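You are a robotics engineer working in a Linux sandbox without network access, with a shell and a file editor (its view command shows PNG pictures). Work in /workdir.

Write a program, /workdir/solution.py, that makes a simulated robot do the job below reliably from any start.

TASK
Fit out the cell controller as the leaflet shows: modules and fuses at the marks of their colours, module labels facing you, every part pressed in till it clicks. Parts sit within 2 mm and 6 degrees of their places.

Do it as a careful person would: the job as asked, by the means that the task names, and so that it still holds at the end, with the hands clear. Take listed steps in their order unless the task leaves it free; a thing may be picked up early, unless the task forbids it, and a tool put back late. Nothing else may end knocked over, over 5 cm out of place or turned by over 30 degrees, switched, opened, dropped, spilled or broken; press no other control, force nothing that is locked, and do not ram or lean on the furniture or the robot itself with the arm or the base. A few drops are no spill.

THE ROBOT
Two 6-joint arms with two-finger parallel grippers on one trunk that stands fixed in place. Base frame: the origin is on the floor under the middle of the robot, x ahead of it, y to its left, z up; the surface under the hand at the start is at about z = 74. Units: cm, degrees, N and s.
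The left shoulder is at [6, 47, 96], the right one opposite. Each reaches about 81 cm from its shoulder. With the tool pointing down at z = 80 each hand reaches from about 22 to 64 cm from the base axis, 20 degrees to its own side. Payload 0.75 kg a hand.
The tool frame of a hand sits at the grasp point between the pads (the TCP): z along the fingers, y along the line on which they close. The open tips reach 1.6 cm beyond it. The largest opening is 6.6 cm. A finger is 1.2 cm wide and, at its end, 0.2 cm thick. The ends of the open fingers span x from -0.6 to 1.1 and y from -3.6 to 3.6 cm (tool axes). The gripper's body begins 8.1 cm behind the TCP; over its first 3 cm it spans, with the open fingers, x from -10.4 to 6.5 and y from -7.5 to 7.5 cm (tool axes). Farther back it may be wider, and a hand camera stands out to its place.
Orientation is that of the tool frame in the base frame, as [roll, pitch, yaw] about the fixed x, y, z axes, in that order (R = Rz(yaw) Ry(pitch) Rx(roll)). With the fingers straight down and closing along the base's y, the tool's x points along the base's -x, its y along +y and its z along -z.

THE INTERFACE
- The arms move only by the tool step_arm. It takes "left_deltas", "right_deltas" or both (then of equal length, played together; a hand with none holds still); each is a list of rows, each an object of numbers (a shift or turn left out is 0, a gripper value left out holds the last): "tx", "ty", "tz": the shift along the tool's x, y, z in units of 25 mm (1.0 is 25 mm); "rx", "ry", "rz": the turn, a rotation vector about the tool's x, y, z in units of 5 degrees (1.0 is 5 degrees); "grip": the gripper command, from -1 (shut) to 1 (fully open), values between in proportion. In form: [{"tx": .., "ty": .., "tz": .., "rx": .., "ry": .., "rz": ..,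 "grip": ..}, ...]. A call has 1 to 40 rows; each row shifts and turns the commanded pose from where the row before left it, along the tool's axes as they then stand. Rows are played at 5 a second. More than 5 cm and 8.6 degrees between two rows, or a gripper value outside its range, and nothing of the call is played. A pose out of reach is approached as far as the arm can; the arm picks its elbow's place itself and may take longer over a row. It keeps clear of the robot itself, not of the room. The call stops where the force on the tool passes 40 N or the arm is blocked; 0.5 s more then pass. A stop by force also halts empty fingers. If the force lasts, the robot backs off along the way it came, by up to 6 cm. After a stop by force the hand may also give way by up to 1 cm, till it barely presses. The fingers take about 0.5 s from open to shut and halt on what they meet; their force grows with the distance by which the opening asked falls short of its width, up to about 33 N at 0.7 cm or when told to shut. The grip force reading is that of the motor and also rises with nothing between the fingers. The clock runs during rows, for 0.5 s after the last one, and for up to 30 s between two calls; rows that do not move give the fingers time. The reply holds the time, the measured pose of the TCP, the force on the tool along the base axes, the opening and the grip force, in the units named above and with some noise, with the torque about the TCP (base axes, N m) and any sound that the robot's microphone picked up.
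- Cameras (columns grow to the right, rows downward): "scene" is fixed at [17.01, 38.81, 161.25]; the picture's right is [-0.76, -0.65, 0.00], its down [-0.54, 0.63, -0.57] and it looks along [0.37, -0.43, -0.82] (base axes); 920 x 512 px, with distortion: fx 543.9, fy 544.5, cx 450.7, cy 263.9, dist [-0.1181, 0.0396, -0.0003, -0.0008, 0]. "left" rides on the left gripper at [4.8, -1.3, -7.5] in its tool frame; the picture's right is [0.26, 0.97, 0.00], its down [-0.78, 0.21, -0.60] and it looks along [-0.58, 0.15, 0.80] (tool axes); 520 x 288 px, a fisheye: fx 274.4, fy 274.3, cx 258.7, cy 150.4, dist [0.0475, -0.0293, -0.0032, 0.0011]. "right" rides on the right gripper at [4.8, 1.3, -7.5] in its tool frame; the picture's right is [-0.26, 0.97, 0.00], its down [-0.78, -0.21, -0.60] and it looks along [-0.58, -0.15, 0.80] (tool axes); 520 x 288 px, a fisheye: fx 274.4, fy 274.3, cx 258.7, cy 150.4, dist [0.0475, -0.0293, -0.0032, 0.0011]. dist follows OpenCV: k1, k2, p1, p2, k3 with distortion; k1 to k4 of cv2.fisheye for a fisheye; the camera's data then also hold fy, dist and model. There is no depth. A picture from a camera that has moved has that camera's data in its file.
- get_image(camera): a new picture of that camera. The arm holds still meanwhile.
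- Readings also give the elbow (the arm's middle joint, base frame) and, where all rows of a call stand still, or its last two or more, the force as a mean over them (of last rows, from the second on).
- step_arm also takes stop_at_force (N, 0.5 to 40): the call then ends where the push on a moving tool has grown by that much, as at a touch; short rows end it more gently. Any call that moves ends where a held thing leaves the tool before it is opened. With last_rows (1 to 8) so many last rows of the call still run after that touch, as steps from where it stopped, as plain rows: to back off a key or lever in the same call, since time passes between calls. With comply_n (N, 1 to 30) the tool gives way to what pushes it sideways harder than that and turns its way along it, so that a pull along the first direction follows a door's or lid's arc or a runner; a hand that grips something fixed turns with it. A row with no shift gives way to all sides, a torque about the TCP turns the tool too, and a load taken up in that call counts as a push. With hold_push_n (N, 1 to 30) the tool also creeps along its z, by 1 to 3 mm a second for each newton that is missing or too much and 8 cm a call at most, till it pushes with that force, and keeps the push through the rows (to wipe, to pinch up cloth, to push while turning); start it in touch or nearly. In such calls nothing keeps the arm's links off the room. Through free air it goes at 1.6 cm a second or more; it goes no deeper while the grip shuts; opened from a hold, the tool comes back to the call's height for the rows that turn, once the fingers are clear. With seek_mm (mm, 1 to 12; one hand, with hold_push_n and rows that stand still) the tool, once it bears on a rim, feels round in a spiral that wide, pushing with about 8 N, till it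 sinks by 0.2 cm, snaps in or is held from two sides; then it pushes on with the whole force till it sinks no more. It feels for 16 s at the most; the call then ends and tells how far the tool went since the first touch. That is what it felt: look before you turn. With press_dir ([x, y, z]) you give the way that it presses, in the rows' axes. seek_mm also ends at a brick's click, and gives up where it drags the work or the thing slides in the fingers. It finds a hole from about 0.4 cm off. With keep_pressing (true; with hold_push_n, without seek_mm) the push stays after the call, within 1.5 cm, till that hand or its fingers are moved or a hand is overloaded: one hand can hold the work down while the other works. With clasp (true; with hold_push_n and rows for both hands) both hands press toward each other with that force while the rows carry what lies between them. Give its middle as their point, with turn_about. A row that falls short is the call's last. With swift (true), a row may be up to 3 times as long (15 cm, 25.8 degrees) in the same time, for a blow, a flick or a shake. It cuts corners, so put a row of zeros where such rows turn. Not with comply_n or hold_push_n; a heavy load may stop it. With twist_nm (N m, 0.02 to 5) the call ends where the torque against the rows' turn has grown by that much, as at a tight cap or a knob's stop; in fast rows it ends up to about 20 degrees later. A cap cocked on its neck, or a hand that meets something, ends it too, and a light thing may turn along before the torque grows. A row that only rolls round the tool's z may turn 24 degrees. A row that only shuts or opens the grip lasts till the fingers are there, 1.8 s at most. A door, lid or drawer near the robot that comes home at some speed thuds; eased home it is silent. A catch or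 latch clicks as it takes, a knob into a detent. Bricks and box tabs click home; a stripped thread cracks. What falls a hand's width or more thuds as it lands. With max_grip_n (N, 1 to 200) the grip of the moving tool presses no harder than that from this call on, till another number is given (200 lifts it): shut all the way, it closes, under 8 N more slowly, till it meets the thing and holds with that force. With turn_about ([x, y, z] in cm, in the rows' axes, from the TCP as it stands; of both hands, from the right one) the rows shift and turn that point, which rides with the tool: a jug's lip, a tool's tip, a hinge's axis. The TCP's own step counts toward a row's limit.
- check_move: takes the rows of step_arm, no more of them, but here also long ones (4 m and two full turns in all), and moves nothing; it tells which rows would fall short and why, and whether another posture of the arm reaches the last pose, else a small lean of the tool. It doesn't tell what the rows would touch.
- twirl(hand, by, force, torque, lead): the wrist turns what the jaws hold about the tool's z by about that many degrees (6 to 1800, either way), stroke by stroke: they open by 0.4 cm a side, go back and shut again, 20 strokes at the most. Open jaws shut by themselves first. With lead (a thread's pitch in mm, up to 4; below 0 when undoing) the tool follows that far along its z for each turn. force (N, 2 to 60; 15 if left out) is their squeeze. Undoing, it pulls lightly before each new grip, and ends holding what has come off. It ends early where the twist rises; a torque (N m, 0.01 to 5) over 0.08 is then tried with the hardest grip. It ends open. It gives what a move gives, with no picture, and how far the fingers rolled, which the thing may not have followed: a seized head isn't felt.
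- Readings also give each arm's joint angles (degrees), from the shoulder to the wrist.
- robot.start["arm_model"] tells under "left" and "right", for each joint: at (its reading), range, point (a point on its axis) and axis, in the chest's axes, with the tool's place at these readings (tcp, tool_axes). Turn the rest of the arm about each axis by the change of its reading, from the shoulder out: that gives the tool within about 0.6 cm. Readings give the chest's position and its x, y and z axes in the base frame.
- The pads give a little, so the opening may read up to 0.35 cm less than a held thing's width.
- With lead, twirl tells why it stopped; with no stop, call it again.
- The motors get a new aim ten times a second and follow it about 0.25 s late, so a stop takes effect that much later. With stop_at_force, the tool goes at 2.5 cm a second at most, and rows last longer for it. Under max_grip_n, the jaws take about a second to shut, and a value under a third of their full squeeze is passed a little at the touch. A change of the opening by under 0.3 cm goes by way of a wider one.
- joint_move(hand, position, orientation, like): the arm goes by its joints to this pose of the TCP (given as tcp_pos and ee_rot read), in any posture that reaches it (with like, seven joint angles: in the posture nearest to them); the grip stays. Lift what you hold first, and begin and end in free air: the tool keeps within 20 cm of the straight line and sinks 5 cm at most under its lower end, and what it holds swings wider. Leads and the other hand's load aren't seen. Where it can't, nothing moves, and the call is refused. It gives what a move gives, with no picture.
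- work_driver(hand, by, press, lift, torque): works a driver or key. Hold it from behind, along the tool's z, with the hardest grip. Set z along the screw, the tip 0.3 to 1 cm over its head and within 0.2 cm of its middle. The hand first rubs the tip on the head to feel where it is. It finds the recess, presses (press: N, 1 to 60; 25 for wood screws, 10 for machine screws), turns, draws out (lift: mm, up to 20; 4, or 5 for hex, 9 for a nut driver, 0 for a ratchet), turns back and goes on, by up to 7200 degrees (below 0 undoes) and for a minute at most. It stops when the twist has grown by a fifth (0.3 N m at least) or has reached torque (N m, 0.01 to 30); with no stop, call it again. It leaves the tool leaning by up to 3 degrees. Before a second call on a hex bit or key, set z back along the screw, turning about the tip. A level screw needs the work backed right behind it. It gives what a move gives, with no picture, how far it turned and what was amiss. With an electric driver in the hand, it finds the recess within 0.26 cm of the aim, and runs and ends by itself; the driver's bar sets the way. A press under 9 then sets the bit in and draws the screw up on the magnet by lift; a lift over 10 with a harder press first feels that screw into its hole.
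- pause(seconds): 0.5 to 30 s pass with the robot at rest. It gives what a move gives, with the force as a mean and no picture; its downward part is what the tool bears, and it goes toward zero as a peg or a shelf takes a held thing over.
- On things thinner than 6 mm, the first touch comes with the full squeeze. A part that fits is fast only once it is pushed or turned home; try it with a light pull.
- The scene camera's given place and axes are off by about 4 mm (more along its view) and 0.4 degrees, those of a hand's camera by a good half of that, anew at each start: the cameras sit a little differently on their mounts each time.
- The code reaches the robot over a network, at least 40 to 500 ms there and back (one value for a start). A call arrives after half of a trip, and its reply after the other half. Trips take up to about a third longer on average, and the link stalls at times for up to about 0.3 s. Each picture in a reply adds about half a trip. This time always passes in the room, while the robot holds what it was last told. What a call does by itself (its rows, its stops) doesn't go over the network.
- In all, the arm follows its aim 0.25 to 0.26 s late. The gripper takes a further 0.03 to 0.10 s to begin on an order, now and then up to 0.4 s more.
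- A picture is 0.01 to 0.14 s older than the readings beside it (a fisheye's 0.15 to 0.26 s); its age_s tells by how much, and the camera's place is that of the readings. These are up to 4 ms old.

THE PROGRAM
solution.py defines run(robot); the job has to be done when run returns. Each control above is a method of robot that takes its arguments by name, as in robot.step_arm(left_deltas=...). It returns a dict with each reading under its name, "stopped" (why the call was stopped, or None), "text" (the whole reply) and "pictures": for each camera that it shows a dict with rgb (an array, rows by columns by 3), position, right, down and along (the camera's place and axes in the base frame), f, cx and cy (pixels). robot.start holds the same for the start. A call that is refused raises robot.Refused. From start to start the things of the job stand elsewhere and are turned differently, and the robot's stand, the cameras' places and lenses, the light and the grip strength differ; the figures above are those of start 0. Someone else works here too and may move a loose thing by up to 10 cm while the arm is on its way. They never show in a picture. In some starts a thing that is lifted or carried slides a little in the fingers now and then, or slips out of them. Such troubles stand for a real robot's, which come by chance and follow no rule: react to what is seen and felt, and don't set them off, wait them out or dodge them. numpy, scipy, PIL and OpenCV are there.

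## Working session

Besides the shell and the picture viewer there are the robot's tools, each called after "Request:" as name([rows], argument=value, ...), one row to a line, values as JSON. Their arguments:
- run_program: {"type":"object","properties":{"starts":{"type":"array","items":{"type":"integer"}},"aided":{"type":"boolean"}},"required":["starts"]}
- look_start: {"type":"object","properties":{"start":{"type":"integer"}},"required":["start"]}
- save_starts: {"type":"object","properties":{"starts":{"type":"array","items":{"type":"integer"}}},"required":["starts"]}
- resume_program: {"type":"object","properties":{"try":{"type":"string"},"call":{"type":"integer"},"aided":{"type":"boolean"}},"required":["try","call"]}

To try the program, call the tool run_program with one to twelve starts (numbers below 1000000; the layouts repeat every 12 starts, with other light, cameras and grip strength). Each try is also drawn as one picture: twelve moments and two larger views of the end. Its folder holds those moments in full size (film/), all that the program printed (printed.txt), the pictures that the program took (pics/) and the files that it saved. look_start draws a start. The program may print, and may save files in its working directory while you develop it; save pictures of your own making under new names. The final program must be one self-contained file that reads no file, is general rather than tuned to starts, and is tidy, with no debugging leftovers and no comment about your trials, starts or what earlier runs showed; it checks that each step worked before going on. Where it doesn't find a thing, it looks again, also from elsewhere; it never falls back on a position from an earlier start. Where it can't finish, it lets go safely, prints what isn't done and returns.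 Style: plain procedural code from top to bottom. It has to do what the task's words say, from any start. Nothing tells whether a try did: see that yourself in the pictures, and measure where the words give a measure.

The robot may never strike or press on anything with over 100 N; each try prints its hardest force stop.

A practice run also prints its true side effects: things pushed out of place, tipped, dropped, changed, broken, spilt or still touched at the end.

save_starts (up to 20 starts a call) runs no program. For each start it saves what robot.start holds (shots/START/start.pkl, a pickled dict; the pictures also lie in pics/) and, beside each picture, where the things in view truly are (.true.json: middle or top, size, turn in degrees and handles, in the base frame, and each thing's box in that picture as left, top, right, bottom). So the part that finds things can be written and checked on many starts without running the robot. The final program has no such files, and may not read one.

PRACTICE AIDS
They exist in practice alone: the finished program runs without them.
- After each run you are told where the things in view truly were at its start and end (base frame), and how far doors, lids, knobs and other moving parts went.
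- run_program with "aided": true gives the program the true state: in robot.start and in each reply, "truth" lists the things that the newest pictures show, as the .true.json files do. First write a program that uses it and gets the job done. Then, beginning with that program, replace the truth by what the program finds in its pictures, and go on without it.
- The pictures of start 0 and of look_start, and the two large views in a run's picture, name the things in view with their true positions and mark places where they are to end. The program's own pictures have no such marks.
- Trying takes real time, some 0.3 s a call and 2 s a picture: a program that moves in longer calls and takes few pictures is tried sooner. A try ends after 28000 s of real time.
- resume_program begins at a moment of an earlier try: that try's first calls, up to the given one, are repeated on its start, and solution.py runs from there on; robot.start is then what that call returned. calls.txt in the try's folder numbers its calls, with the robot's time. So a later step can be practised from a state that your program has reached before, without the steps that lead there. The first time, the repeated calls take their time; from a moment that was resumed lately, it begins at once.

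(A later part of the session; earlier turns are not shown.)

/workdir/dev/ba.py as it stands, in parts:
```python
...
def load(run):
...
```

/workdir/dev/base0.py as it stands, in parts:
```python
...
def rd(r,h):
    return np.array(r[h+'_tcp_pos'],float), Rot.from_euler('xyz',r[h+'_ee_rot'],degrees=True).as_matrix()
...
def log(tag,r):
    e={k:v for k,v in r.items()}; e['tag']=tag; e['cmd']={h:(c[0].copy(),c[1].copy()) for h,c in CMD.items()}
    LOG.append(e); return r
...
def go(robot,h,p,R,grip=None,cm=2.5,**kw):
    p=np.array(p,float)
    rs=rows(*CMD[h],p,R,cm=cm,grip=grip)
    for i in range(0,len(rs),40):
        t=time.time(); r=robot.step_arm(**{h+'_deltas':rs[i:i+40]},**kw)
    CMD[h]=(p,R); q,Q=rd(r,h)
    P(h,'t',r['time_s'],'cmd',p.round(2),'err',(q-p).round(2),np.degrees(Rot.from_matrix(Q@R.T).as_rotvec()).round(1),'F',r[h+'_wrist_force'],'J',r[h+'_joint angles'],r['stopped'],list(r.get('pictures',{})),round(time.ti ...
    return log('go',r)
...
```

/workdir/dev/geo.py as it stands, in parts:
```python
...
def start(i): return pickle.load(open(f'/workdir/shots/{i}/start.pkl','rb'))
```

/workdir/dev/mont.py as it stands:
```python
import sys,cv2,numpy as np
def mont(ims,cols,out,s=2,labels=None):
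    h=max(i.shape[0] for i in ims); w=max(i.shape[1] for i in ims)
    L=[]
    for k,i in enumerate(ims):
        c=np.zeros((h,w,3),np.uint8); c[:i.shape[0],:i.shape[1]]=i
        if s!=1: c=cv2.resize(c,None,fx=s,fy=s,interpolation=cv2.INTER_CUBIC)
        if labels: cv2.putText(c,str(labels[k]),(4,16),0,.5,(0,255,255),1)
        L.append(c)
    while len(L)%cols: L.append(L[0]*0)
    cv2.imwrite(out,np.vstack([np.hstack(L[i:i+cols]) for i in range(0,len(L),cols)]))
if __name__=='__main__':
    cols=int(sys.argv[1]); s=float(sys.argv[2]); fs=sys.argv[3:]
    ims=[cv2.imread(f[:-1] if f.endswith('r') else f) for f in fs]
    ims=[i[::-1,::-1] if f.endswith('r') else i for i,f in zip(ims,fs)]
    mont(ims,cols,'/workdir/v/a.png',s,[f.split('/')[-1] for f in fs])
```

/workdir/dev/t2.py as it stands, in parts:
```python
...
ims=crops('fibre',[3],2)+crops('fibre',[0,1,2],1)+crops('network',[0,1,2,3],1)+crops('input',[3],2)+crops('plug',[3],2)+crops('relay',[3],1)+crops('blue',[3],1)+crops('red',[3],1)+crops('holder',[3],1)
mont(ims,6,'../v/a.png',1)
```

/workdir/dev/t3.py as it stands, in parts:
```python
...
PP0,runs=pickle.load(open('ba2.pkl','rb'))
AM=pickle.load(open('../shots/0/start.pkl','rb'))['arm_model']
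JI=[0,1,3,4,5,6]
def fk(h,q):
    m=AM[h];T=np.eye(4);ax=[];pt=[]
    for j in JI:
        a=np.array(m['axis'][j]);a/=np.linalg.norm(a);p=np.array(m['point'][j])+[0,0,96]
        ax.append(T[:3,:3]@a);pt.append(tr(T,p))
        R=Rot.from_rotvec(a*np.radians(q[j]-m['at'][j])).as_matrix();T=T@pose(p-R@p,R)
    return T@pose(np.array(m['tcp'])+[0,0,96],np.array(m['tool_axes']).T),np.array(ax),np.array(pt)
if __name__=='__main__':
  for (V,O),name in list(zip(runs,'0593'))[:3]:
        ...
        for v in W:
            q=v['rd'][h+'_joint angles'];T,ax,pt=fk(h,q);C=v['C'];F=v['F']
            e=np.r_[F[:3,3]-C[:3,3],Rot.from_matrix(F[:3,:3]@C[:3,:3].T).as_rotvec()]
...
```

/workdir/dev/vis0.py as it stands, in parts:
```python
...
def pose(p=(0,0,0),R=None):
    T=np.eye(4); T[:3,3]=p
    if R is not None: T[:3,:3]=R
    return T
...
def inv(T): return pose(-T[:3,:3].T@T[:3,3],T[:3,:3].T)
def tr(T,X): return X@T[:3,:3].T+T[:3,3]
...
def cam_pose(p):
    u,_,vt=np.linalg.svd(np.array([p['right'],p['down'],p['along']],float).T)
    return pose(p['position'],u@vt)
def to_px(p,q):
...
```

Request:
run_program(starts=[5])

```text
start 5: the program ran to its end; ended at 184 s after 170 calls; force stops 0; side effects: none; picture: runs/006_start5/film.png
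truly, at the start (base frame, cm): power module middle [48.3, 12.5, 77.0], turned -106.0 degrees; terminal plug middle [49.3, -24.0, 75.3], turned -96.0 degrees; network module middle [39.6, 10.4, 77.0], turned -87.0 degrees; input module middle [48.7, 28.6, 77.0], turned -72.0 degrees; terminal plug middle [35.3, -26.2, 75.3], turned -110.0 degrees; drive module middle [55.9, 11.5, 77.0], turned -91.0 degrees; terminal plug middle [51.3, -29.6, 75.3], turned -58.0 degrees; safety module middle [58.3, 24.1, 77.0], turned -64.0 degrees; terminal plug middle [59.9, -37.0, 75.3], turned -67.0 degrees; fibre transceiver middle [66.6, 18.4, 77.0], turned -64.0 degrees; fibre transceiver middle [68.3, 14.8, 77.0], turned -64.0 degrees; relay middle [54.8, -22.8, 76.0], turned -122.0 degrees; relay middle [43.9, -18.3, 76.0], turned -99.0 degrees; relay middle [54.5, -38.5, 76.0], turned -103.0 degrees; plug-in fuse middle [57.3, -29.4, 75.3], turned -82.0 degrees; plug-in fuse middle [64.4, -29.1, 75.3], turned -79.0 degrees
truly, at the end (base frame, cm): power module middle [48.3, 12.5, 77.0], turned -106.0 degrees; terminal plug middle [49.3, -24.0, 75.3], turned -96.0 degrees; network module middle [39.6, 10.4, 77.0], turned -87.0 degrees; input module middle [48.7, 28.6, 77.0], turned -72.0 degrees; terminal plug middle [35.3, -26.2, 75.3], turned -110.0 degrees; drive module middle [55.9, 11.5, 77.0], turned -91.0 degrees; terminal plug middle [51.3, -29.6, 75.3], turned -58.0 degrees; safety module middle [58.3, 24.1, 77.0], turned -64.0 degrees; terminal plug middle [59.9, -37.0, 75.3], turned -67.0 degrees; fibre transceiver middle [66.6, 18.4, 77.0], turned -64.0 degrees; fibre transceiver middle [68.3, 14.8, 77.0], turned -64.0 degrees; relay middle [54.8, -22.8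, 76.0], turned -122.0 degrees; relay middle [43.9, -18.3, 76.0], turned -99.0 degrees; relay middle [54.5, -38.5, 76.0], turned -103.0 degrees; plug-in fuse middle [57.3, -29.4, 75.3], turned -82.0 degrees; plug-in fuse middle [64.4, -29.1, 75.3], turned -79.0 degrees
```

```bash
cd /workdir/dev; python3 -c "import matplotlib; print(matplotlib.__version__)"; cat > t6.py <<'EOF'
from t3 import *
from base0 import rd
from scipy.optimize import least_squares
L=pickle.load(open('../runs/006_start5/log.pkl','rb'));AM.update(L[0]['arm_model'])
def ik(h,p,R,q):
    q=np.array(q,float)
    for i in range(8):
        T,ax,pt=fk(h,q);e=np.r_[p-T[:3,3],Rot.from_matrix(R@T[:3,:3].T).as_rotvec()]
        q[JI]+=np.degrees(np.linalg.solve(np.vstack([np.cross(ax,T[:3,3]-pt).T,ax.T]),e))
    return q[JI]
if __name__=='__main__':
  h='right';rows=[]
  for e in L[5:]:
    q=e[h+'_joint angles'];qm=ik(h,*rd(e,h),q);qc=ik(h,*e['cmd'][h],q);rows.append(np.r_[qc,qm])
    if len(rows)<58 and (len(rows)<6 or len(rows)%2): print(e['tag'][:2],e['cmd'][h][0],rd(e,h)[0]-e['cmd'][h][0],'e',qm-qc,'fk',np.abs(qm-np.array(q)[JI]).max().round(2),e[h+'_wrist_force'])
  rows=np.array(rows);im=np.full((900,1700,3),255,np.uint8)
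  for j in range(6):
    for a,(i0,i1) in enumerate(((0,83),(83,166))):
        r=rows[i0:i1];c=r[0,j];sc=60/max(1,np.abs(r[:,j]-c).max())
        for k,col in((0,(0,0,255)),(6,(255,0,0))):
            pts=np.c_[a*850+10*np.arange(len(r)),j*150+75-(r[:,j+k]-c)*sc].astype(np.int32);cv2.polylines(im,[pts],False,col,1,cv2.LINE_AA)
        cv2.putText(im,f'j{j} {60/sc:.1f}deg',(a*850,j*150+15),0,.5,(0,0,0))
  cv2.imwrite('../v/a.png',im)
EOF
python3 t6.py
```

```text
go [58. -3. 86.] [ 0.07 -0.2  -0.18] e [-0.18  0.23 -0.37  0.65  0.44 -0.56] fk 0.09 [-4.3, -5.6, 0.9]
wa [58. -3. 86.] [ 0.19 -0.19 -0.09] e [-0.22  0.41 -0.79  0.55  0.57 -0.53] fk 0.14 [-3.9, -5.4, 0.2]
wa [58. -3. 86.] [ 0.19 -0.17 -0.09] e [-0.18  0.5  -0.92  0.41  0.67 -0.37] fk 0.08 [-4.3, -4.4, 0.8]
wa [58. -3. 86.] [ 0.19 -0.15 -0.09] e [-0.16  0.54 -1.01  0.44  0.71 -0.4 ] fk 0.11 [-2.9, -4.6, 0.5]
wa [58. -3. 86.] [ 0.17 -0.13 -0.09] e [-0.14  0.55 -1.02  0.43  0.74 -0.39] fk 0.09 [-3.0, -4.4, 0.5]
go [58.  -3.  86.5] [ 0.17 -0.14 -0.39] e [-0.13  0.9  -1.18  0.38  0.76 -0.3 ] fk 0.13 [-3.8, -4.1, 0.2]
go [58. -3. 87.] [ 0.13 -0.19 -0.89] e [-0.12  1.42 -1.37  0.43  0.93 -0.39] fk 0.14 [-1.9, -3.3, -0.7]
go [58.  -3.  87.5] [ 0.06 -0.26 -1.4 ] e [-0.14  1.69 -1.05  0.38  0.73 -0.35] fk 0.06 [-0.9, -0.5, -1.5]
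go [58. -3. 87.] [ 0.07 -0.18 -0.83] e [-0.1   1.32 -1.39  0.74  1.07 -0.91] fk 0.07 [-1.8, -2.4, -0.2]
go [58.  -3.  86.5] [ 0.15 -0.1  -0.25] e [-0.09  0.92 -1.54  0.69  1.11 -0.87] fk 0.14 [-1.9, -3.0, 1.1]
go [58. -3. 86.] [0.21 0.04 0.28] e [-0.09  0.51 -1.63  0.78  0.94 -0.89] fk 0.05 [1.4, 0.8, 1.4]
go [58.  -3.  85.5] [0.23 0.04 0.48] e [-0.07  0.41 -1.77  0.8   1.16 -0.98] fk 0.07 [-1.2, -1.5, 0.8]
go [58. -3. 85.] [0.22 0.05 0.59] e [-0.09  0.1  -1.32  0.67  0.81 -0.77] fk 0.11 [1.0, 0.0, 1.9]
go [58.  -3.  84.5] [0.22 0.05 0.6 ] e [-0.07  0.05 -1.2   0.5   0.75 -0.6 ] fk 0.11 [0.7, 0.4, 2.0]
go [58. -3. 85.] [0.19 0.04 0.04] e [-0.07  0.52 -1.07  0.21  0.43 -0.12] fk 0.12 [1.5, 1.5, -0.8]
go [58.  -3.  85.5] [ 0.07 -0.09 -0.59] e [-0.02  1.03 -1.04  0.2   0.7  -0.02] fk 0.15 [0.1, 0.1, -1.2]
go [58. -3. 86.] [ 0.03 -0.14 -1.13] e [-0.07  1.38 -0.82  0.2   0.39 -0.04] fk 0.07 [2.3, 3.4, -1.6]
wa [58. -3. 86.] [ 0.03 -0.14 -1.09] e [-0.05  1.41 -0.95  0.24  0.54 -0.05] fk 0.1 [2.5, 1.7, -0.9]
go [58.5 -3.  86. ] [-0.22  0.18 -0.11] e [ 0.29  0.27 -0.43  0.22  0.54  0.02] fk 0.04 [-3.1, -4.7, 1.1]
go [59. -3. 86.] [-0.16  0.08 -0.03] e [ 0.2   0.18 -0.4   0.23  0.61 -0.08] fk 0.08 [-4.9, -6.7, 0.9]
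go [59.5 -3.  86. ] [-0.15  0.17 -0.04] e [ 0.23  0.37 -0.76  0.34  0.65 -0.23] fk 0.07 [-5.6, -5.7, 0.9]
go [59. -3. 86.] [ 0.21 -0.08 -0.68] e [-0.15  1.52 -1.96  0.7   0.92 -0.86] fk 0.15 [3.1, 3.8, 0.0]
go [58.5 -3.  86. ] [ 0.18 -0.34 -1.57] e [-0.24  2.23 -1.85  0.63  1.07 -0.81] fk 0.09 [6.2, 5.9, -2.9]
go [58. -3. 86.] [ 0.14 -0.33 -1.61] e [-0.23  2.18 -1.72  0.73  1.04 -0.82] fk 0.23 [6.2, 6.1, -2.5]
go [57.5 -3.  86. ] [ 0.19 -0.37 -1.51] e [-0.3   1.96 -1.41  0.62  0.79 -0.74] fk 0.04 [6.2, 5.9, -1.4]
go [57. -3. 86.] [ 0.15 -0.4  -1.55] e [-0.29  1.83 -1.06  0.5   0.65 -0.52] fk 0.12 [4.8, 6.5, -1.5]
go [56.5 -3.  86. ] [ 0.15 -0.32 -1.5 ] e [-0.22  2.01 -1.49  0.67  0.95 -0.74] fk 0.18 [5.6, 6.6, -1.8]
go [57. -3. 86.] [-0.31 -0.2  -1.25] e [ 0.17  0.95  0.2  -0.02  0.45  0.29] fk 0.16 [-2.0, -1.5, -1.2]
go [57.5 -3.  86. ] [-0.32  0.11 -0.24] e [0.32 0.1  0.12 0.1  0.38 0.2 ] fk 0.07 [-4.5, -4.3, -0.2]
go [58. -3. 86.] [-0.22  0.1   0.04] e [ 0.26 -0.06 -0.01  0.06  0.43  0.15] fk 0.13 [-4.6, -5.2, 1.0]
wa [58. -3. 86.] [-0.17  0.09  0.04] e [ 0.21 -0.01 -0.11  0.11  0.4   0.12] fk 0.11 [-4.5, -4.9, 0.8]Traceback (most recent call last):
  File "<string>", line 1, in <module>
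    import matplotlib; print(matplotlib.__version__)
    ^^^^^^^^^^^^^^^^^
ModuleNotFoundError: No module named 'matplotlib'
```

View /workdir/v/a.png

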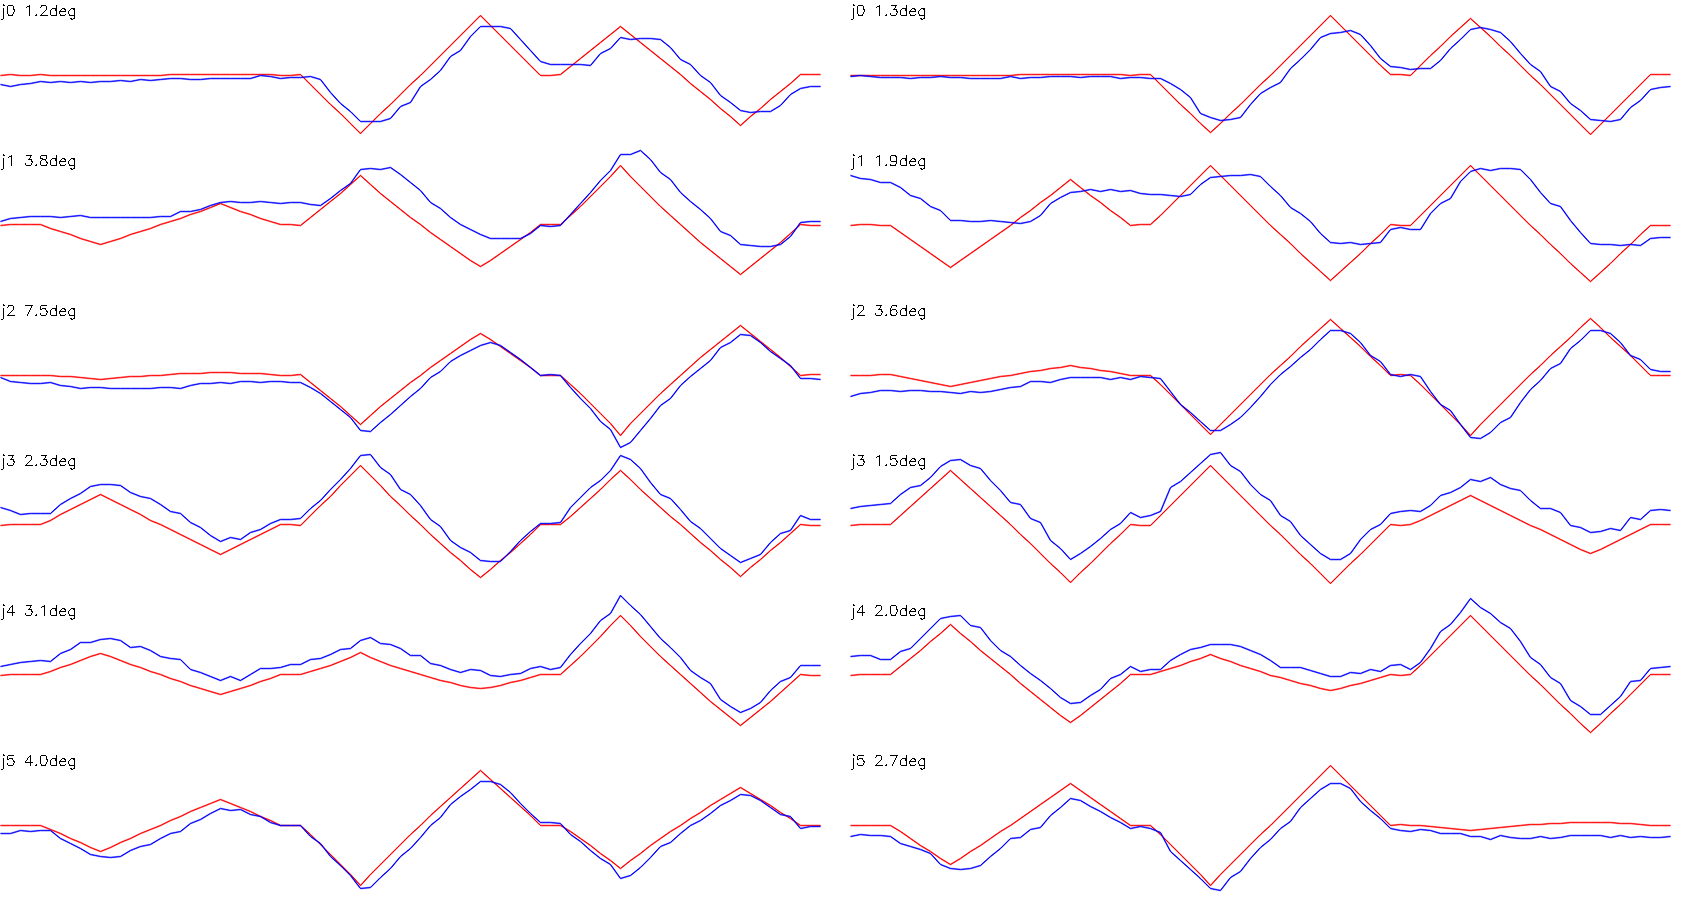

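```bash
cd /workdir/dev; cat > fing.py <<'EOF'
from ba import *
from scipy.optimize import minimize, least_squares
from scipy.ndimage import binary_fill_holes, map_coordinates
from mont import mont
np.set_printoptions(linewidth=200,suppress=True,precision=2)
def mount(h):
    s=1 if h=='right' else -1
    u,_,vt=np.linalg.svd(np.array([[-s*.2588,.9659,0],[-.7761,-s*.208,-.5953],[-.575,-s*.154,.8035]]).T)
    return pose([4.8,s*1.3,-7.5],u@vt)
L=pickle.load(open('/workdir/runs/005_start3/log.pkl','rb'))
from base0 import rd
D=[];last=None
for e in L:
    if 'right_opening' in e: last=e
    if 'fing' in e['tag']:
        p=e['pictures']['right'];m=(p['rgb'].max(2)<110).astype('u1');m=cv2.morphologyEx(m,cv2.MORPH_OPEN,np.ones((3,3)))
        n,lab,st,_=cv2.connectedComponentsWithStats(m);m=np.isin(lab,[i for i in range(1,n) if st[i,4]>3000])
        D.append((p,last['right_opening'],m,inv(pose(*rd(last,'right')))@cam_pose(p)))
print(np.mean([d[3] for d in D],0).round(4))
MT=np.mean([d[3] for d in D],0)
def hulls(x):
    b=x[:24].reshape(8,3);cx,cz,r,y0,y1=x[24:29];a=np.arange(10)*np.pi/5
    k=np.array([[cx+r*np.cos(t),y,cz+r*np.sin(t)] for t in a for y in(y0,y1)])
    base=np.array([[xx,y,z] for xx,z in((x[29],x[30]),(x[31],-8.1),(-1.5,-8.1),(-1.5,-6)) for y in(y0,y1)])
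    return [b,k,base]
def mask(p,op,x,M,S=1):
    im=np.zeros((288*S,520*S),'u1')
    for s in(-1,1):
        for H in hulls(x):
            P=H*[1,s,1]+[0,s*op/2,0];t=np.linspace(0,1,6)[:,None,None,None];P=(P[:,None]*t+P[None]*(1-t)).reshape(-1,3)
            q=tr(inv(M),P);q=q[q[:,2]>0.3];u=(to_px(p,q)+.5)*S-.5
            cv2.fillConvexPoly(im,cv2.convexHull(np.rint(u*16).astype(np.int32)),1,shift=4)
    return im
if __name__=='__main__':
    x=np.array([-.4,0,1.6, .7,0,1.45, -1.5,.6,-6, 2.3,.4,-3.6, -1.4,2.0,-3, 2.3,2.0,-3.6, -.4,.1,1.6,.7,.1,1.45, 2.4,-4.9,.9,.6,2.3,2.3,-6,1.6])
    F=[(p,op,binary_fill_holes(np.pad(m,((0,1),(1,1)),constant_values=1)&~(np.abs(np.arange(522)-260)<8)[None]|np.pad(m,((0,1),(1,1))))[:-1,1:-1]&(m|(np.arange(288)>150)[:,None]&cv2.morphologyEx(m.astype('u1'),cv2.MORPH_CLOSE,np.ones((1,1)))>0),M) for p,op,m,M in D]
    def fill(m):
        m=m.copy();n,lab,st,_=cv2.connectedComponentsWithStats((~m).astype('u1'),connectivity=4)
        for i in range(1,n):
            if st[i,4]<9000 and st[i,1]>120: m[lab==i]=True
        return m
    F=[(p,op,fill(m),M) for p,op,m,M in D[:7]]
    x0=x.copy()
    cost=lambda x,dy:sum((mask(p,op,x,pose([0,dy,0])@MT)!=m).sum() for p,op,m,M in F)+200*((x-x0)**2).sum()
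    z=np.r_[x,0];c=cost(z[:-1],z[-1])
    for st in(.2,.2,.1,.1,.1,.05,.05,.05,.05,.02,.02):
        for j in range(len(z)):
            for s in(-1,1):
                while True:
                    z2=z.copy();z2[j]+=s*st;c2=cost(z2[:-1],z2[-1])
                    if c2<c: z,c=z2,c2
                    else: break
    print(c,z[:24].reshape(8,3),z[24:]);pickle.dump(z,open('fing.pkl','wb'))
    ims=[]
    for p,op,m,M in F[::2]:
        im=p['rgb'][:,:,::-1].copy();cv2.drawContours(im,cv2.findContours(mask(p,op,z[:-1],pose([0,z[-1],0])@MT),cv2.RETR_LIST,1)[0],-1,(0,0,255));ims.append(im)
    mont(ims,2,'../v/a.png',1.2)
    off=[]
    for i in range(12):
        s=pickle.load(open(f'../shots/{i}/start.pkl','rb'))
        for h in('left','right'):
            p=s['pictures'][h];m=fill(cv2.morphologyEx((p['rgb'][...,1]<70).astype('u1'),cv2.MORPH_OPEN,np.ones((5,5)))>0)
            f=lambda d:(mask(p,6.6,z[:-1],pose(d)@mount(h))!=m).sum()
            r=minimize(f,np.zeros(3),method='Nelder-Mead',options=dict(initial_simplex=np.vstack([np.zeros(3),.2*np.eye(3)]),xatol=.01,fatol=5));off.append(r.x)
    print(np.median(off,0),np.std(off,0),np.array(off)[[0,1,10,11,18,19]])
EOF
time python3 fing.py
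```

```text
[[-0.26 -0.78 -0.58  4.83]
 [ 0.97 -0.21 -0.15  1.21]
 [ 0.   -0.6   0.8  -7.4 ]
 [ 0.    0.    0.    1.  ]]
6839.3600000000015 [[ 0.1   0.02  1.68]
 [ 0.88  0.    1.75]
 [-2.87  0.98 -6.46]
 [ 2.3   0.4  -3.6 ]
 [-1.4   2.   -3.  ]
 [ 2.1   2.42 -4.  ]
 [-0.26  0.1   1.35]
 [ 0.9   0.37  1.4 ]] [ 1.98 -4.91  0.88  0.52  2.44  1.98 -5.53  2.46  0.  ]
[-0.03  0.07  0.34] [0.17 0.14 0.19] [[-0.07  0.28  0.48]
 [ 0.25 -0.05  0.13]
 [-0.28  0.    0.53]
 [-0.05 -0.16  0.42]
 [ 0.08  0.14  0.09]
 [ 0.1   0.1   0.34]]
real	0m9.602s
user	0m9.496s
sys	0m0.179s
```

View /workdir/v/a.png

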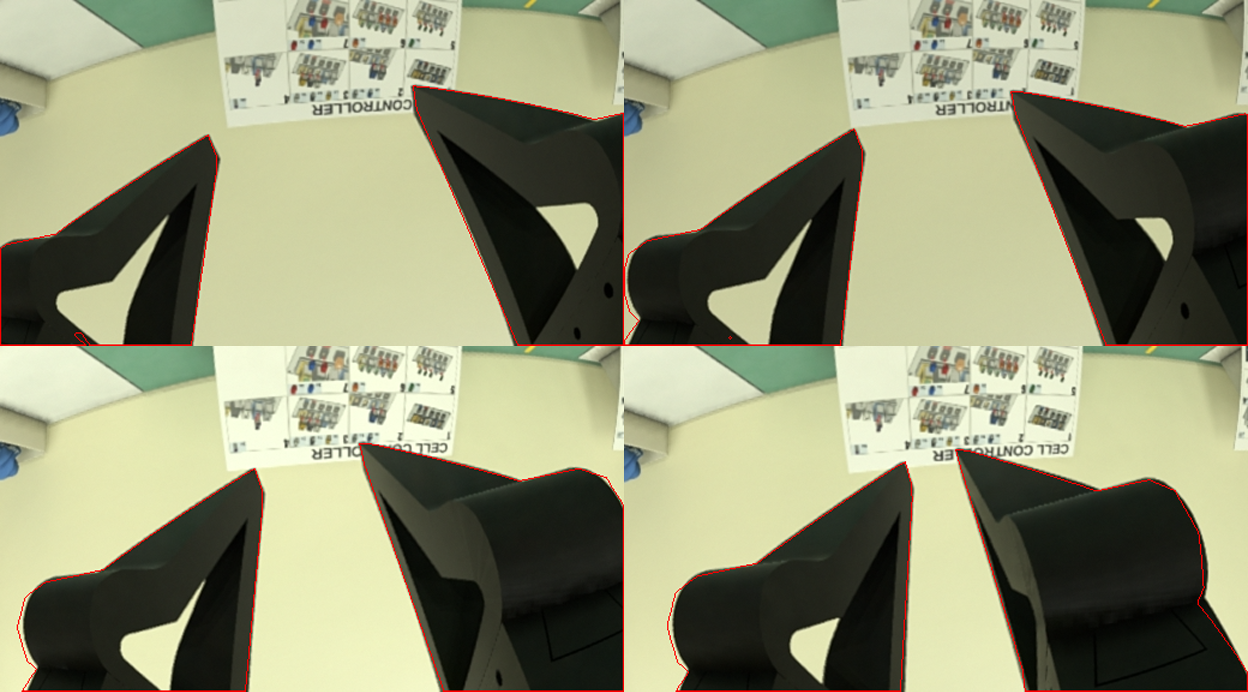

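```bash
cd /workdir; ls; ls dev; cat dev/base0.py; cat dev/vis0.py
```

```text
dev
pics
runs
shots
solution.py
start0
v
ba.py
ba1.pkl
ba2.pkl
ba2.py
base0.py
fing.pkl
fing.py
geo.py
mont.py
t1.py
t2.py
t3.py
t4.py
t5.py
t6.py
vis0.py
import numpy as np, cv2, pickle, time
from scipy.spatial.transform import Rotation as Rot
LOG=[]
def P(*a): print(*a,file=open('out.txt','a'))
CMD={}
def rd(r,h):
    return np.array(r[h+'_tcp_pos'],float), Rot.from_euler('xyz',r[h+'_ee_rot'],degrees=True).as_matrix()
def toolR(pitch,az=0,flip=False):
    t=np.radians(pitch)
    z=np.array([np.sin(t),0,-np.cos(t)]); y=np.array([0,-1. if flip else 1.,0]); x=np.cross(y,z)
    return Rot.from_euler('z',az,degrees=True).as_matrix()@np.array([x,y,z]).T
def rows(p0,R0,p1,R1,cm=2.5,deg=7,grip=None):
    rv=Rot.from_matrix(R0.T@R1).as_rotvec()
    n=max(1,int(np.ceil(max(np.linalg.norm(p1-p0)/cm,np.degrees(np.linalg.norm(rv))/deg))))
    out=[];R=R0
    for i in range(n):
        t=R.T@(p1-p0)/n/2.5; w=np.degrees(rv)/n/5
        d=dict(tx=t[0],ty=t[1],tz=t[2],rx=w[0],ry=w[1],rz=w[2])
        d={k:float(v) for k,v in d.items()}
        if grip is not None: d['grip']=grip
        out.append(d); R=R@Rot.from_rotvec(rv/n).as_matrix()
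    return out
def log(tag,r):
    e={k:v for k,v in r.items()}; e['tag']=tag; e['cmd']={h:(c[0].copy(),c[1].copy()) for h,c in CMD.items()}
    LOG.append(e); return r
def save(): pickle.dump(LOG,open('log.pkl','wb'))
def go(robot,h,p,R,grip=None,cm=2.5,**kw):
    p=np.array(p,float)
    rs=rows(*CMD[h],p,R,cm=cm,grip=grip)
    for i in range(0,len(rs),40):
        t=time.time(); r=robot.step_arm(**{h+'_deltas':rs[i:i+40]},**kw)
    CMD[h]=(p,R); q,Q=rd(r,h)
    P(h,'t',r['time_s'],'cmd',p.round(2),'err',(q-p).round(2),np.degrees(Rot.from_matrix(Q@R.T).as_rotvec()).round(1),'F',r[h+'_wrist_force'],'J',r[h+'_joint angles'],r['stopped'],list(r.get('pictures',{})),round(time.time()-t,2))
    return log('go',r)
def snap(robot,c,tag=''):
    return log('snap '+c+' '+tag,robot.get_image(camera=c))
def init(robot):
    for h in ('left','right'): CMD[h]=rd(robot.start,h)
    log('start',robot.start)
def flip(robot,h,p):
    for a in (-90,-180):
        go(robot,h,p,toolR(0)@Rot.from_euler('z',a*(1 if h=='right' else -1),degrees=True).as_matrix())

def camgo(robot,h,campos,R,**kw):
    off=np.array([4.8,1.3 if h=='right' else -1.3,-7.5])
    return go(robot,h,np.array(campos)-R@off,R,**kw)
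# development copy of the vision core with parametric models
import numpy as np, cv2
from scipy.spatial.transform import Rotation as Rot
PAINT=dict(mat=(88,125,98),plate=(160,165,150),rail=(150,160,142),black=(55,56,52),pit=(28,30,26),gold=(165,135,50),
 power=(130,136,128),network=(50,92,150),input=(205,210,190),drive=(58,58,54),safety=(200,170,35),red=(165,40,35),blue=(50,100,170),
 orange=(210,120,40),white=(215,215,195),green=(50,125,55),led=(80,210,90),purple=(125,60,155),steel=(105,115,100),dot=(60,70,60))
def pose(p=(0,0,0),R=None):
    T=np.eye(4); T[:3,3]=p
    if R is not None: T[:3,:3]=R
    return T
def Rz(a): return Rot.from_euler('z',a,degrees=True).as_matrix()
def inv(T): return pose(-T[:3,:3].T@T[:3,3],T[:3,:3].T)
def tr(T,X): return X@T[:3,:3].T+T[:3,3]
def block(x,y,lx,ly,z0,z1,paint,k=1.0):
    return [(x-lx/2,y-ly/2,z0,x+lx/2,y+ly/2,z1,*(np.array(PAINT[paint])*k))]
def ring(x,y,lx,ly,z0,z1,paint,holes):
    """block with holes (hx,hy,hlx,hly) in a row along x"""
    out=[];a=x-lx/2;c=PAINT[paint]
    for hx,hy,hl,hw in holes:
        out+=[(a,y-ly/2,z0,hx-hl/2,y+ly/2,z1,*c),(hx-hl/2,y-ly/2,z0,hx+hl/2,hy-hw/2,z1,*c),(hx-hl/2,hy+hw/2,z0,hx+hl/2,y+ly/2,z1,*c)]
        a=hx+hl/2
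    return out+[(a,y-ly/2,z0,x+lx/2,y+ly/2,z1,*c)]
def liner(x,y,lx,ly,z0,z1,paint,k=1.0):
    e=0.004;c=np.array(PAINT[paint])*k
    return [(x-lx/2,y-ly/2,z0-e,x+lx/2,y+ly/2,z0,*c)]+[(x+s*lx/2-e,y-ly/2,z0,x+s*lx/2+e,y+ly/2,z1-e,*c) for s in(-1,1)]+[(x-lx/2,y+s*ly/2-e,z0,x+lx/2,y+s*ly/2+e,z1-e,*c) for s in(-1,1)]
def build(boxes,counts=None,step=0.1):
    B=np.array(boxes,float);lo,hi=B[:,:3],B[:,3:6];P=[];A=[];K=[];C=[];n_i=0;O=[]
    for bi,(l,h) in enumerate(zip(lo,hi)):
        thin=(h-l)<0.03
        for a in range(3):
            b,c=(a+1)%3,(a+2)%3
            for ub in (0,1):
                for uc in (0,1):
                    n=0 if thin[a] or (thin[b] and not ub) or (thin[c] and not uc) or thin[:2].any() and B[bi,6:].sum()<400 else max(1,int((h[a]-l[a]-0.1)/step))
                    if counts is not None: n=counts[n_i]
                    C.append(n);n_i+=1
                    if not n: continue
                    q=np.zeros((n,3));q[:,a]=l[a]+0.05+(h[a]-l[a]-0.1)*(np.arange(n)+.5)/n;q[:,b]=(l,h)[ub][b];q[:,c]=(l,h)[uc][c]
                    P.append(q);A+=[a]*n;K+=list(np.arange(n)-n//2);O+=[n_i]*n
    return dict(lo=lo,hi=hi,rgb=B[:,6:],pts=np.vstack(P),axis=np.array(A),rank=np.array(K),counts=C,edge=np.array(O),min=lo.min(0),max=hi.max(0))
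def cam_pose(p):
    u,_,vt=np.linalg.svd(np.array([p['right'],p['down'],p['along']],float).T)
    return pose(p['position'],u@vt)
def to_px(p,q):
    d=p['dist']
    if p['model']=='fisheye':
        r=np.hypot(q[...,0],q[...,1])+1e-12; th=np.minimum(np.arctan2(r,q[...,2]),1.4); t2=th*th
        s=th*(1+t2*(d[0]+t2*(d[1]+t2*(d[2]+t2*d[3]))))/r
        x,y=q[...,0]*s,q[...,1]*s
    else:
        a,b=q[...,0]/q[...,2],q[...,1]/q[...,2]; r2=a*a+b*b
        k=1+r2*(d[0]+r2*(d[1]+r2*d[4]))
        x=a*k+2*d[2]*a*b+d[3]*(r2+2*a*a); y=b*k+d[2]*(r2+2*b*b)+2*d[3]*a*b
    return np.stack([x*p['f']+p['cx'],y*p['fy']+p['cy']],-1)
def slabs(o,iv,lo,hi):
    a=(lo-o)[None]*iv[:,None];b=(hi-o)[None]*iv[:,None]
    n=np.minimum(a,b);f=np.maximum(a,b)
    t=np.maximum(np.maximum(n[...,0],n[...,1]),n[...,2]);e=np.minimum(np.minimum(f[...,0],f[...,1]),f[...,2])
    return np.where((t<=e)&(t>0),t,np.inf),n
def cast(o,D,things,table=74.0):
    t=np.where(D[:,2]<-1e-3,(table-o[2])/np.minimum(D[:,2],-1e-3),500.)
    rgb=np.tile(np.array(PAINT['mat'],float),(len(D),1));who=np.full(len(D),-1)
    for k,(m,T) in enumerate(things):
        oo=tr(inv(T),o);d=D@T[:3,:3];iv=1/np.where(abs(d)<1e-9,1e-9,d)
        i=np.nonzero(slabs(oo,iv,m['min'][None],m['max'][None])[0][:,0]<t)[0]
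        if not len(i): continue
        tt,n=slabs(oo.astype('f4'),iv[i].astype('f4'),m['lo'].astype('f4'),m['hi'].astype('f4'));b=tt.argmin(1);r=np.arange(len(i));tt=tt[r,b]
        ax=n[r,b].argmax(1);ok=tt<t[i];i,b,ax=i[ok],b[ok],ax[ok]
        up=-np.sign(d[i,ax])*T[2,ax]
        t[i]=tt[ok];rgb[i]=m['rgb'][b]*(0.6+0.4*up)[:,None];who[i]=k
    return t,rgb,who
def samples(p,C,things,k,mask=None,gap=3.0,side=2.2,margin=0):
    m,T=things[k];X=tr(T,m['pts']);q=tr(inv(C),X);dist=np.linalg.norm(q,axis=1)
    tan=T[:3,:3].T[m['axis']];uv=to_px(p,q);du=to_px(p,q+0.1*tan@C[:3,:3])-uv;ln=np.linalg.norm(du,axis=1)+1e-9
    H,W=p['rgb'].shape[:2]
    every=2**np.clip(np.round(np.log2(gap/ln)),0,5).astype(int)
    ok=(m['rank']%every==0)&(q[:,2]>0.3*dist)&(uv>3-margin).all(1)&(uv[:,0]<W-4+margin)&(uv[:,1]<H-4+margin)&(ln>0.025*p['f']/dist)
    if mask is not None and not margin: ok[ok]=mask[uv[ok,1].astype(int),uv[ok,0].astype(int)]==0
    i=np.nonzero(ok)[0];o=C[:3,3];D=(X[i]-o)/dist[i,None]
    seen=cast(o,D,things)[0]>dist[i]-0.03;i,D=i[seen],D[seen]
    a=np.cross(D,tan[i]);a/=np.linalg.norm(a,axis=1)[:,None]*p['f']
    _,rgb,who=cast(o,np.vstack([D+s*a for s in(-side,-0.3,0.3,side)]),things);rgb=rgb.reshape(4,-1,3)
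    n=np.stack([-du[i,1],du[i,0]],1)/ln[i,None]
    n*=np.sign(((to_px(p,(D+a)@C[:3,:3])-uv[i])*n).sum(1))[:,None]
    d=rgb[2]-rgb[1]
    ok=(np.linalg.norm(d,axis=1)>18)&(np.linalg.norm(rgb[0]-rgb[1],axis=1)<14)&(np.linalg.norm(rgb[3]-rgb[2],axis=1)<14)&((who.reshape(4,-1)[1:3]==k).any(0))
    i=i[ok]
    return dict(i=i,X=X[i],uv=uv[i],n=n[ok],d=d[ok],a=rgb[1][ok],b=rgb[2][ok])
def sample_img(img,uv):
    sh=uv.shape[:-1];u=uv.reshape(sh[0],-1,2).astype(np.float32)
    return cv2.remap(img,u[...,0],u[...,1],cv2.INTER_LINEAR,borderMode=cv2.BORDER_CONSTANT).reshape(*sh,-1)
def match(img,s,reach):
    st=np.arange(-reach-1,reach+1.01,0.5)
    v=sample_img(img,s['uv'][:,None]+st[None,:,None]*s['n'][:,None])
    g=v[:,3:]+v[:,2:-1]-v[:,1:-2]-v[:,:-3];st=(st[3:]+st[:-3])/2
    dn=s['d']/np.linalg.norm(s['d'],axis=1)[:,None]
    r=(g*dn[:,None]).sum(2);cos=r/(np.linalg.norm(g,axis=2)+1e-6)
    pk=(r[:,1:-1]>=r[:,:-2])&(r[:,1:-1]>r[:,2:])&(r[:,1:-1]>6)&(cos[:,1:-1]>0.5)
    sc=np.where(pk,np.sqrt(np.maximum(r[:,1:-1],0))*cos[:,1:-1]**2/(1+(st[1:-1]/(0.7*reach))**2),0)
    j=sc.argmax(1)+1;k=np.arange(len(j));a,b,c=r[k,j-1],r[k,j],r[k,j+1]
    off=st[j]+0.25*np.clip((a-c)/np.minimum(a-2*b+c,-1e-6),-1,1)
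    return off,np.where(sc.max(1)>0,np.minimum(b/30,1),0)
def move(T,x,about):
    R=Rot.from_rotvec(x[3:]).as_matrix()
    return pose(about+x[:3]-R@about,R)@T
def jac(p,C,X,n,about):
    q=tr(inv(C),X);u=to_px(p,q)
    g=np.stack([((to_px(p,q+0.001*e)-u)*n).sum(1)/0.001 for e in C[:3,:3]],1)
    return np.hstack([g,np.cross(X-about,g)])
def coarse(p,img,C,things,ks,reach,rolls,mask):
    im=cv2.GaussianBlur(img,(0,0),max(1.2,reach/18));gx=cv2.Sobel(im,-1,1,0)/8;gy=cv2.Sobel(im,-1,0,1)/8
    G=np.dstack([gx,gy]);G/=np.sqrt((G*G).sum(2)+9)[...,None]
    if mask is not None: G[mask>0]=0
    G=np.pad(G,((1,1),(1,1),(0,0)));H,W=G.shape[:2]
    S=[samples(p,C,things,k,gap=8,side=1.0,margin=reach) for k in ks]
    X,n,d=(np.concatenate([s[f] for s in S]) for f in('X','n','d'));d=d/np.linalg.norm(d,axis=1)[:,None]
    E=np.hstack([d*n[:,:1],d*n[:,1:]]).astype('f4');q=tr(inv(C),X);best=(-1e9,C)
    st=np.linspace(-reach,reach,25)/p['f']
    for roll in rolls:
        q1=q@Rz(roll).T;u=to_px(p,q1);ux=(to_px(p,q1+1e-3*np.cross([1,0,0],q1))-u)*1e3;uy=(to_px(p,q1+1e-3*np.cross([0,1,0],q1))-u)*1e3
        uv=np.rint(u+1+st[:,None,None,None]*ux+st[None,:,None,None]*uy).astype(int)
        sc=np.einsum('abnc,nc->ab',G[np.clip(uv[...,1],0,H-1),np.clip(uv[...,0],0,W-1)],E)
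        a,b=np.unravel_index(sc.argmax(),sc.shape)
        if sc[a,b]>best[0]: best=(sc[a,b],C@pose(R=(Rot.from_rotvec([st[a],st[b],0]).as_matrix()@Rz(roll)).T))
    return best[1]
def draw(p,C,things,mask=None,s=2,ks=None,img=None):
    im=cv2.resize(np.ascontiguousarray(p['rgb'][:,:,::-1]),None,fx=s,fy=s,interpolation=cv2.INTER_CUBIC)
    for k in (range(len(things)) if ks is None else ks):
        for u in samples(p,C,things,k,mask,side=0.4)['uv']:
            cv2.circle(im,tuple(np.rint((u+.5)*s-.5).astype(int)),1 if s>2 else 0,(255,0,255),-1)
    return im
```

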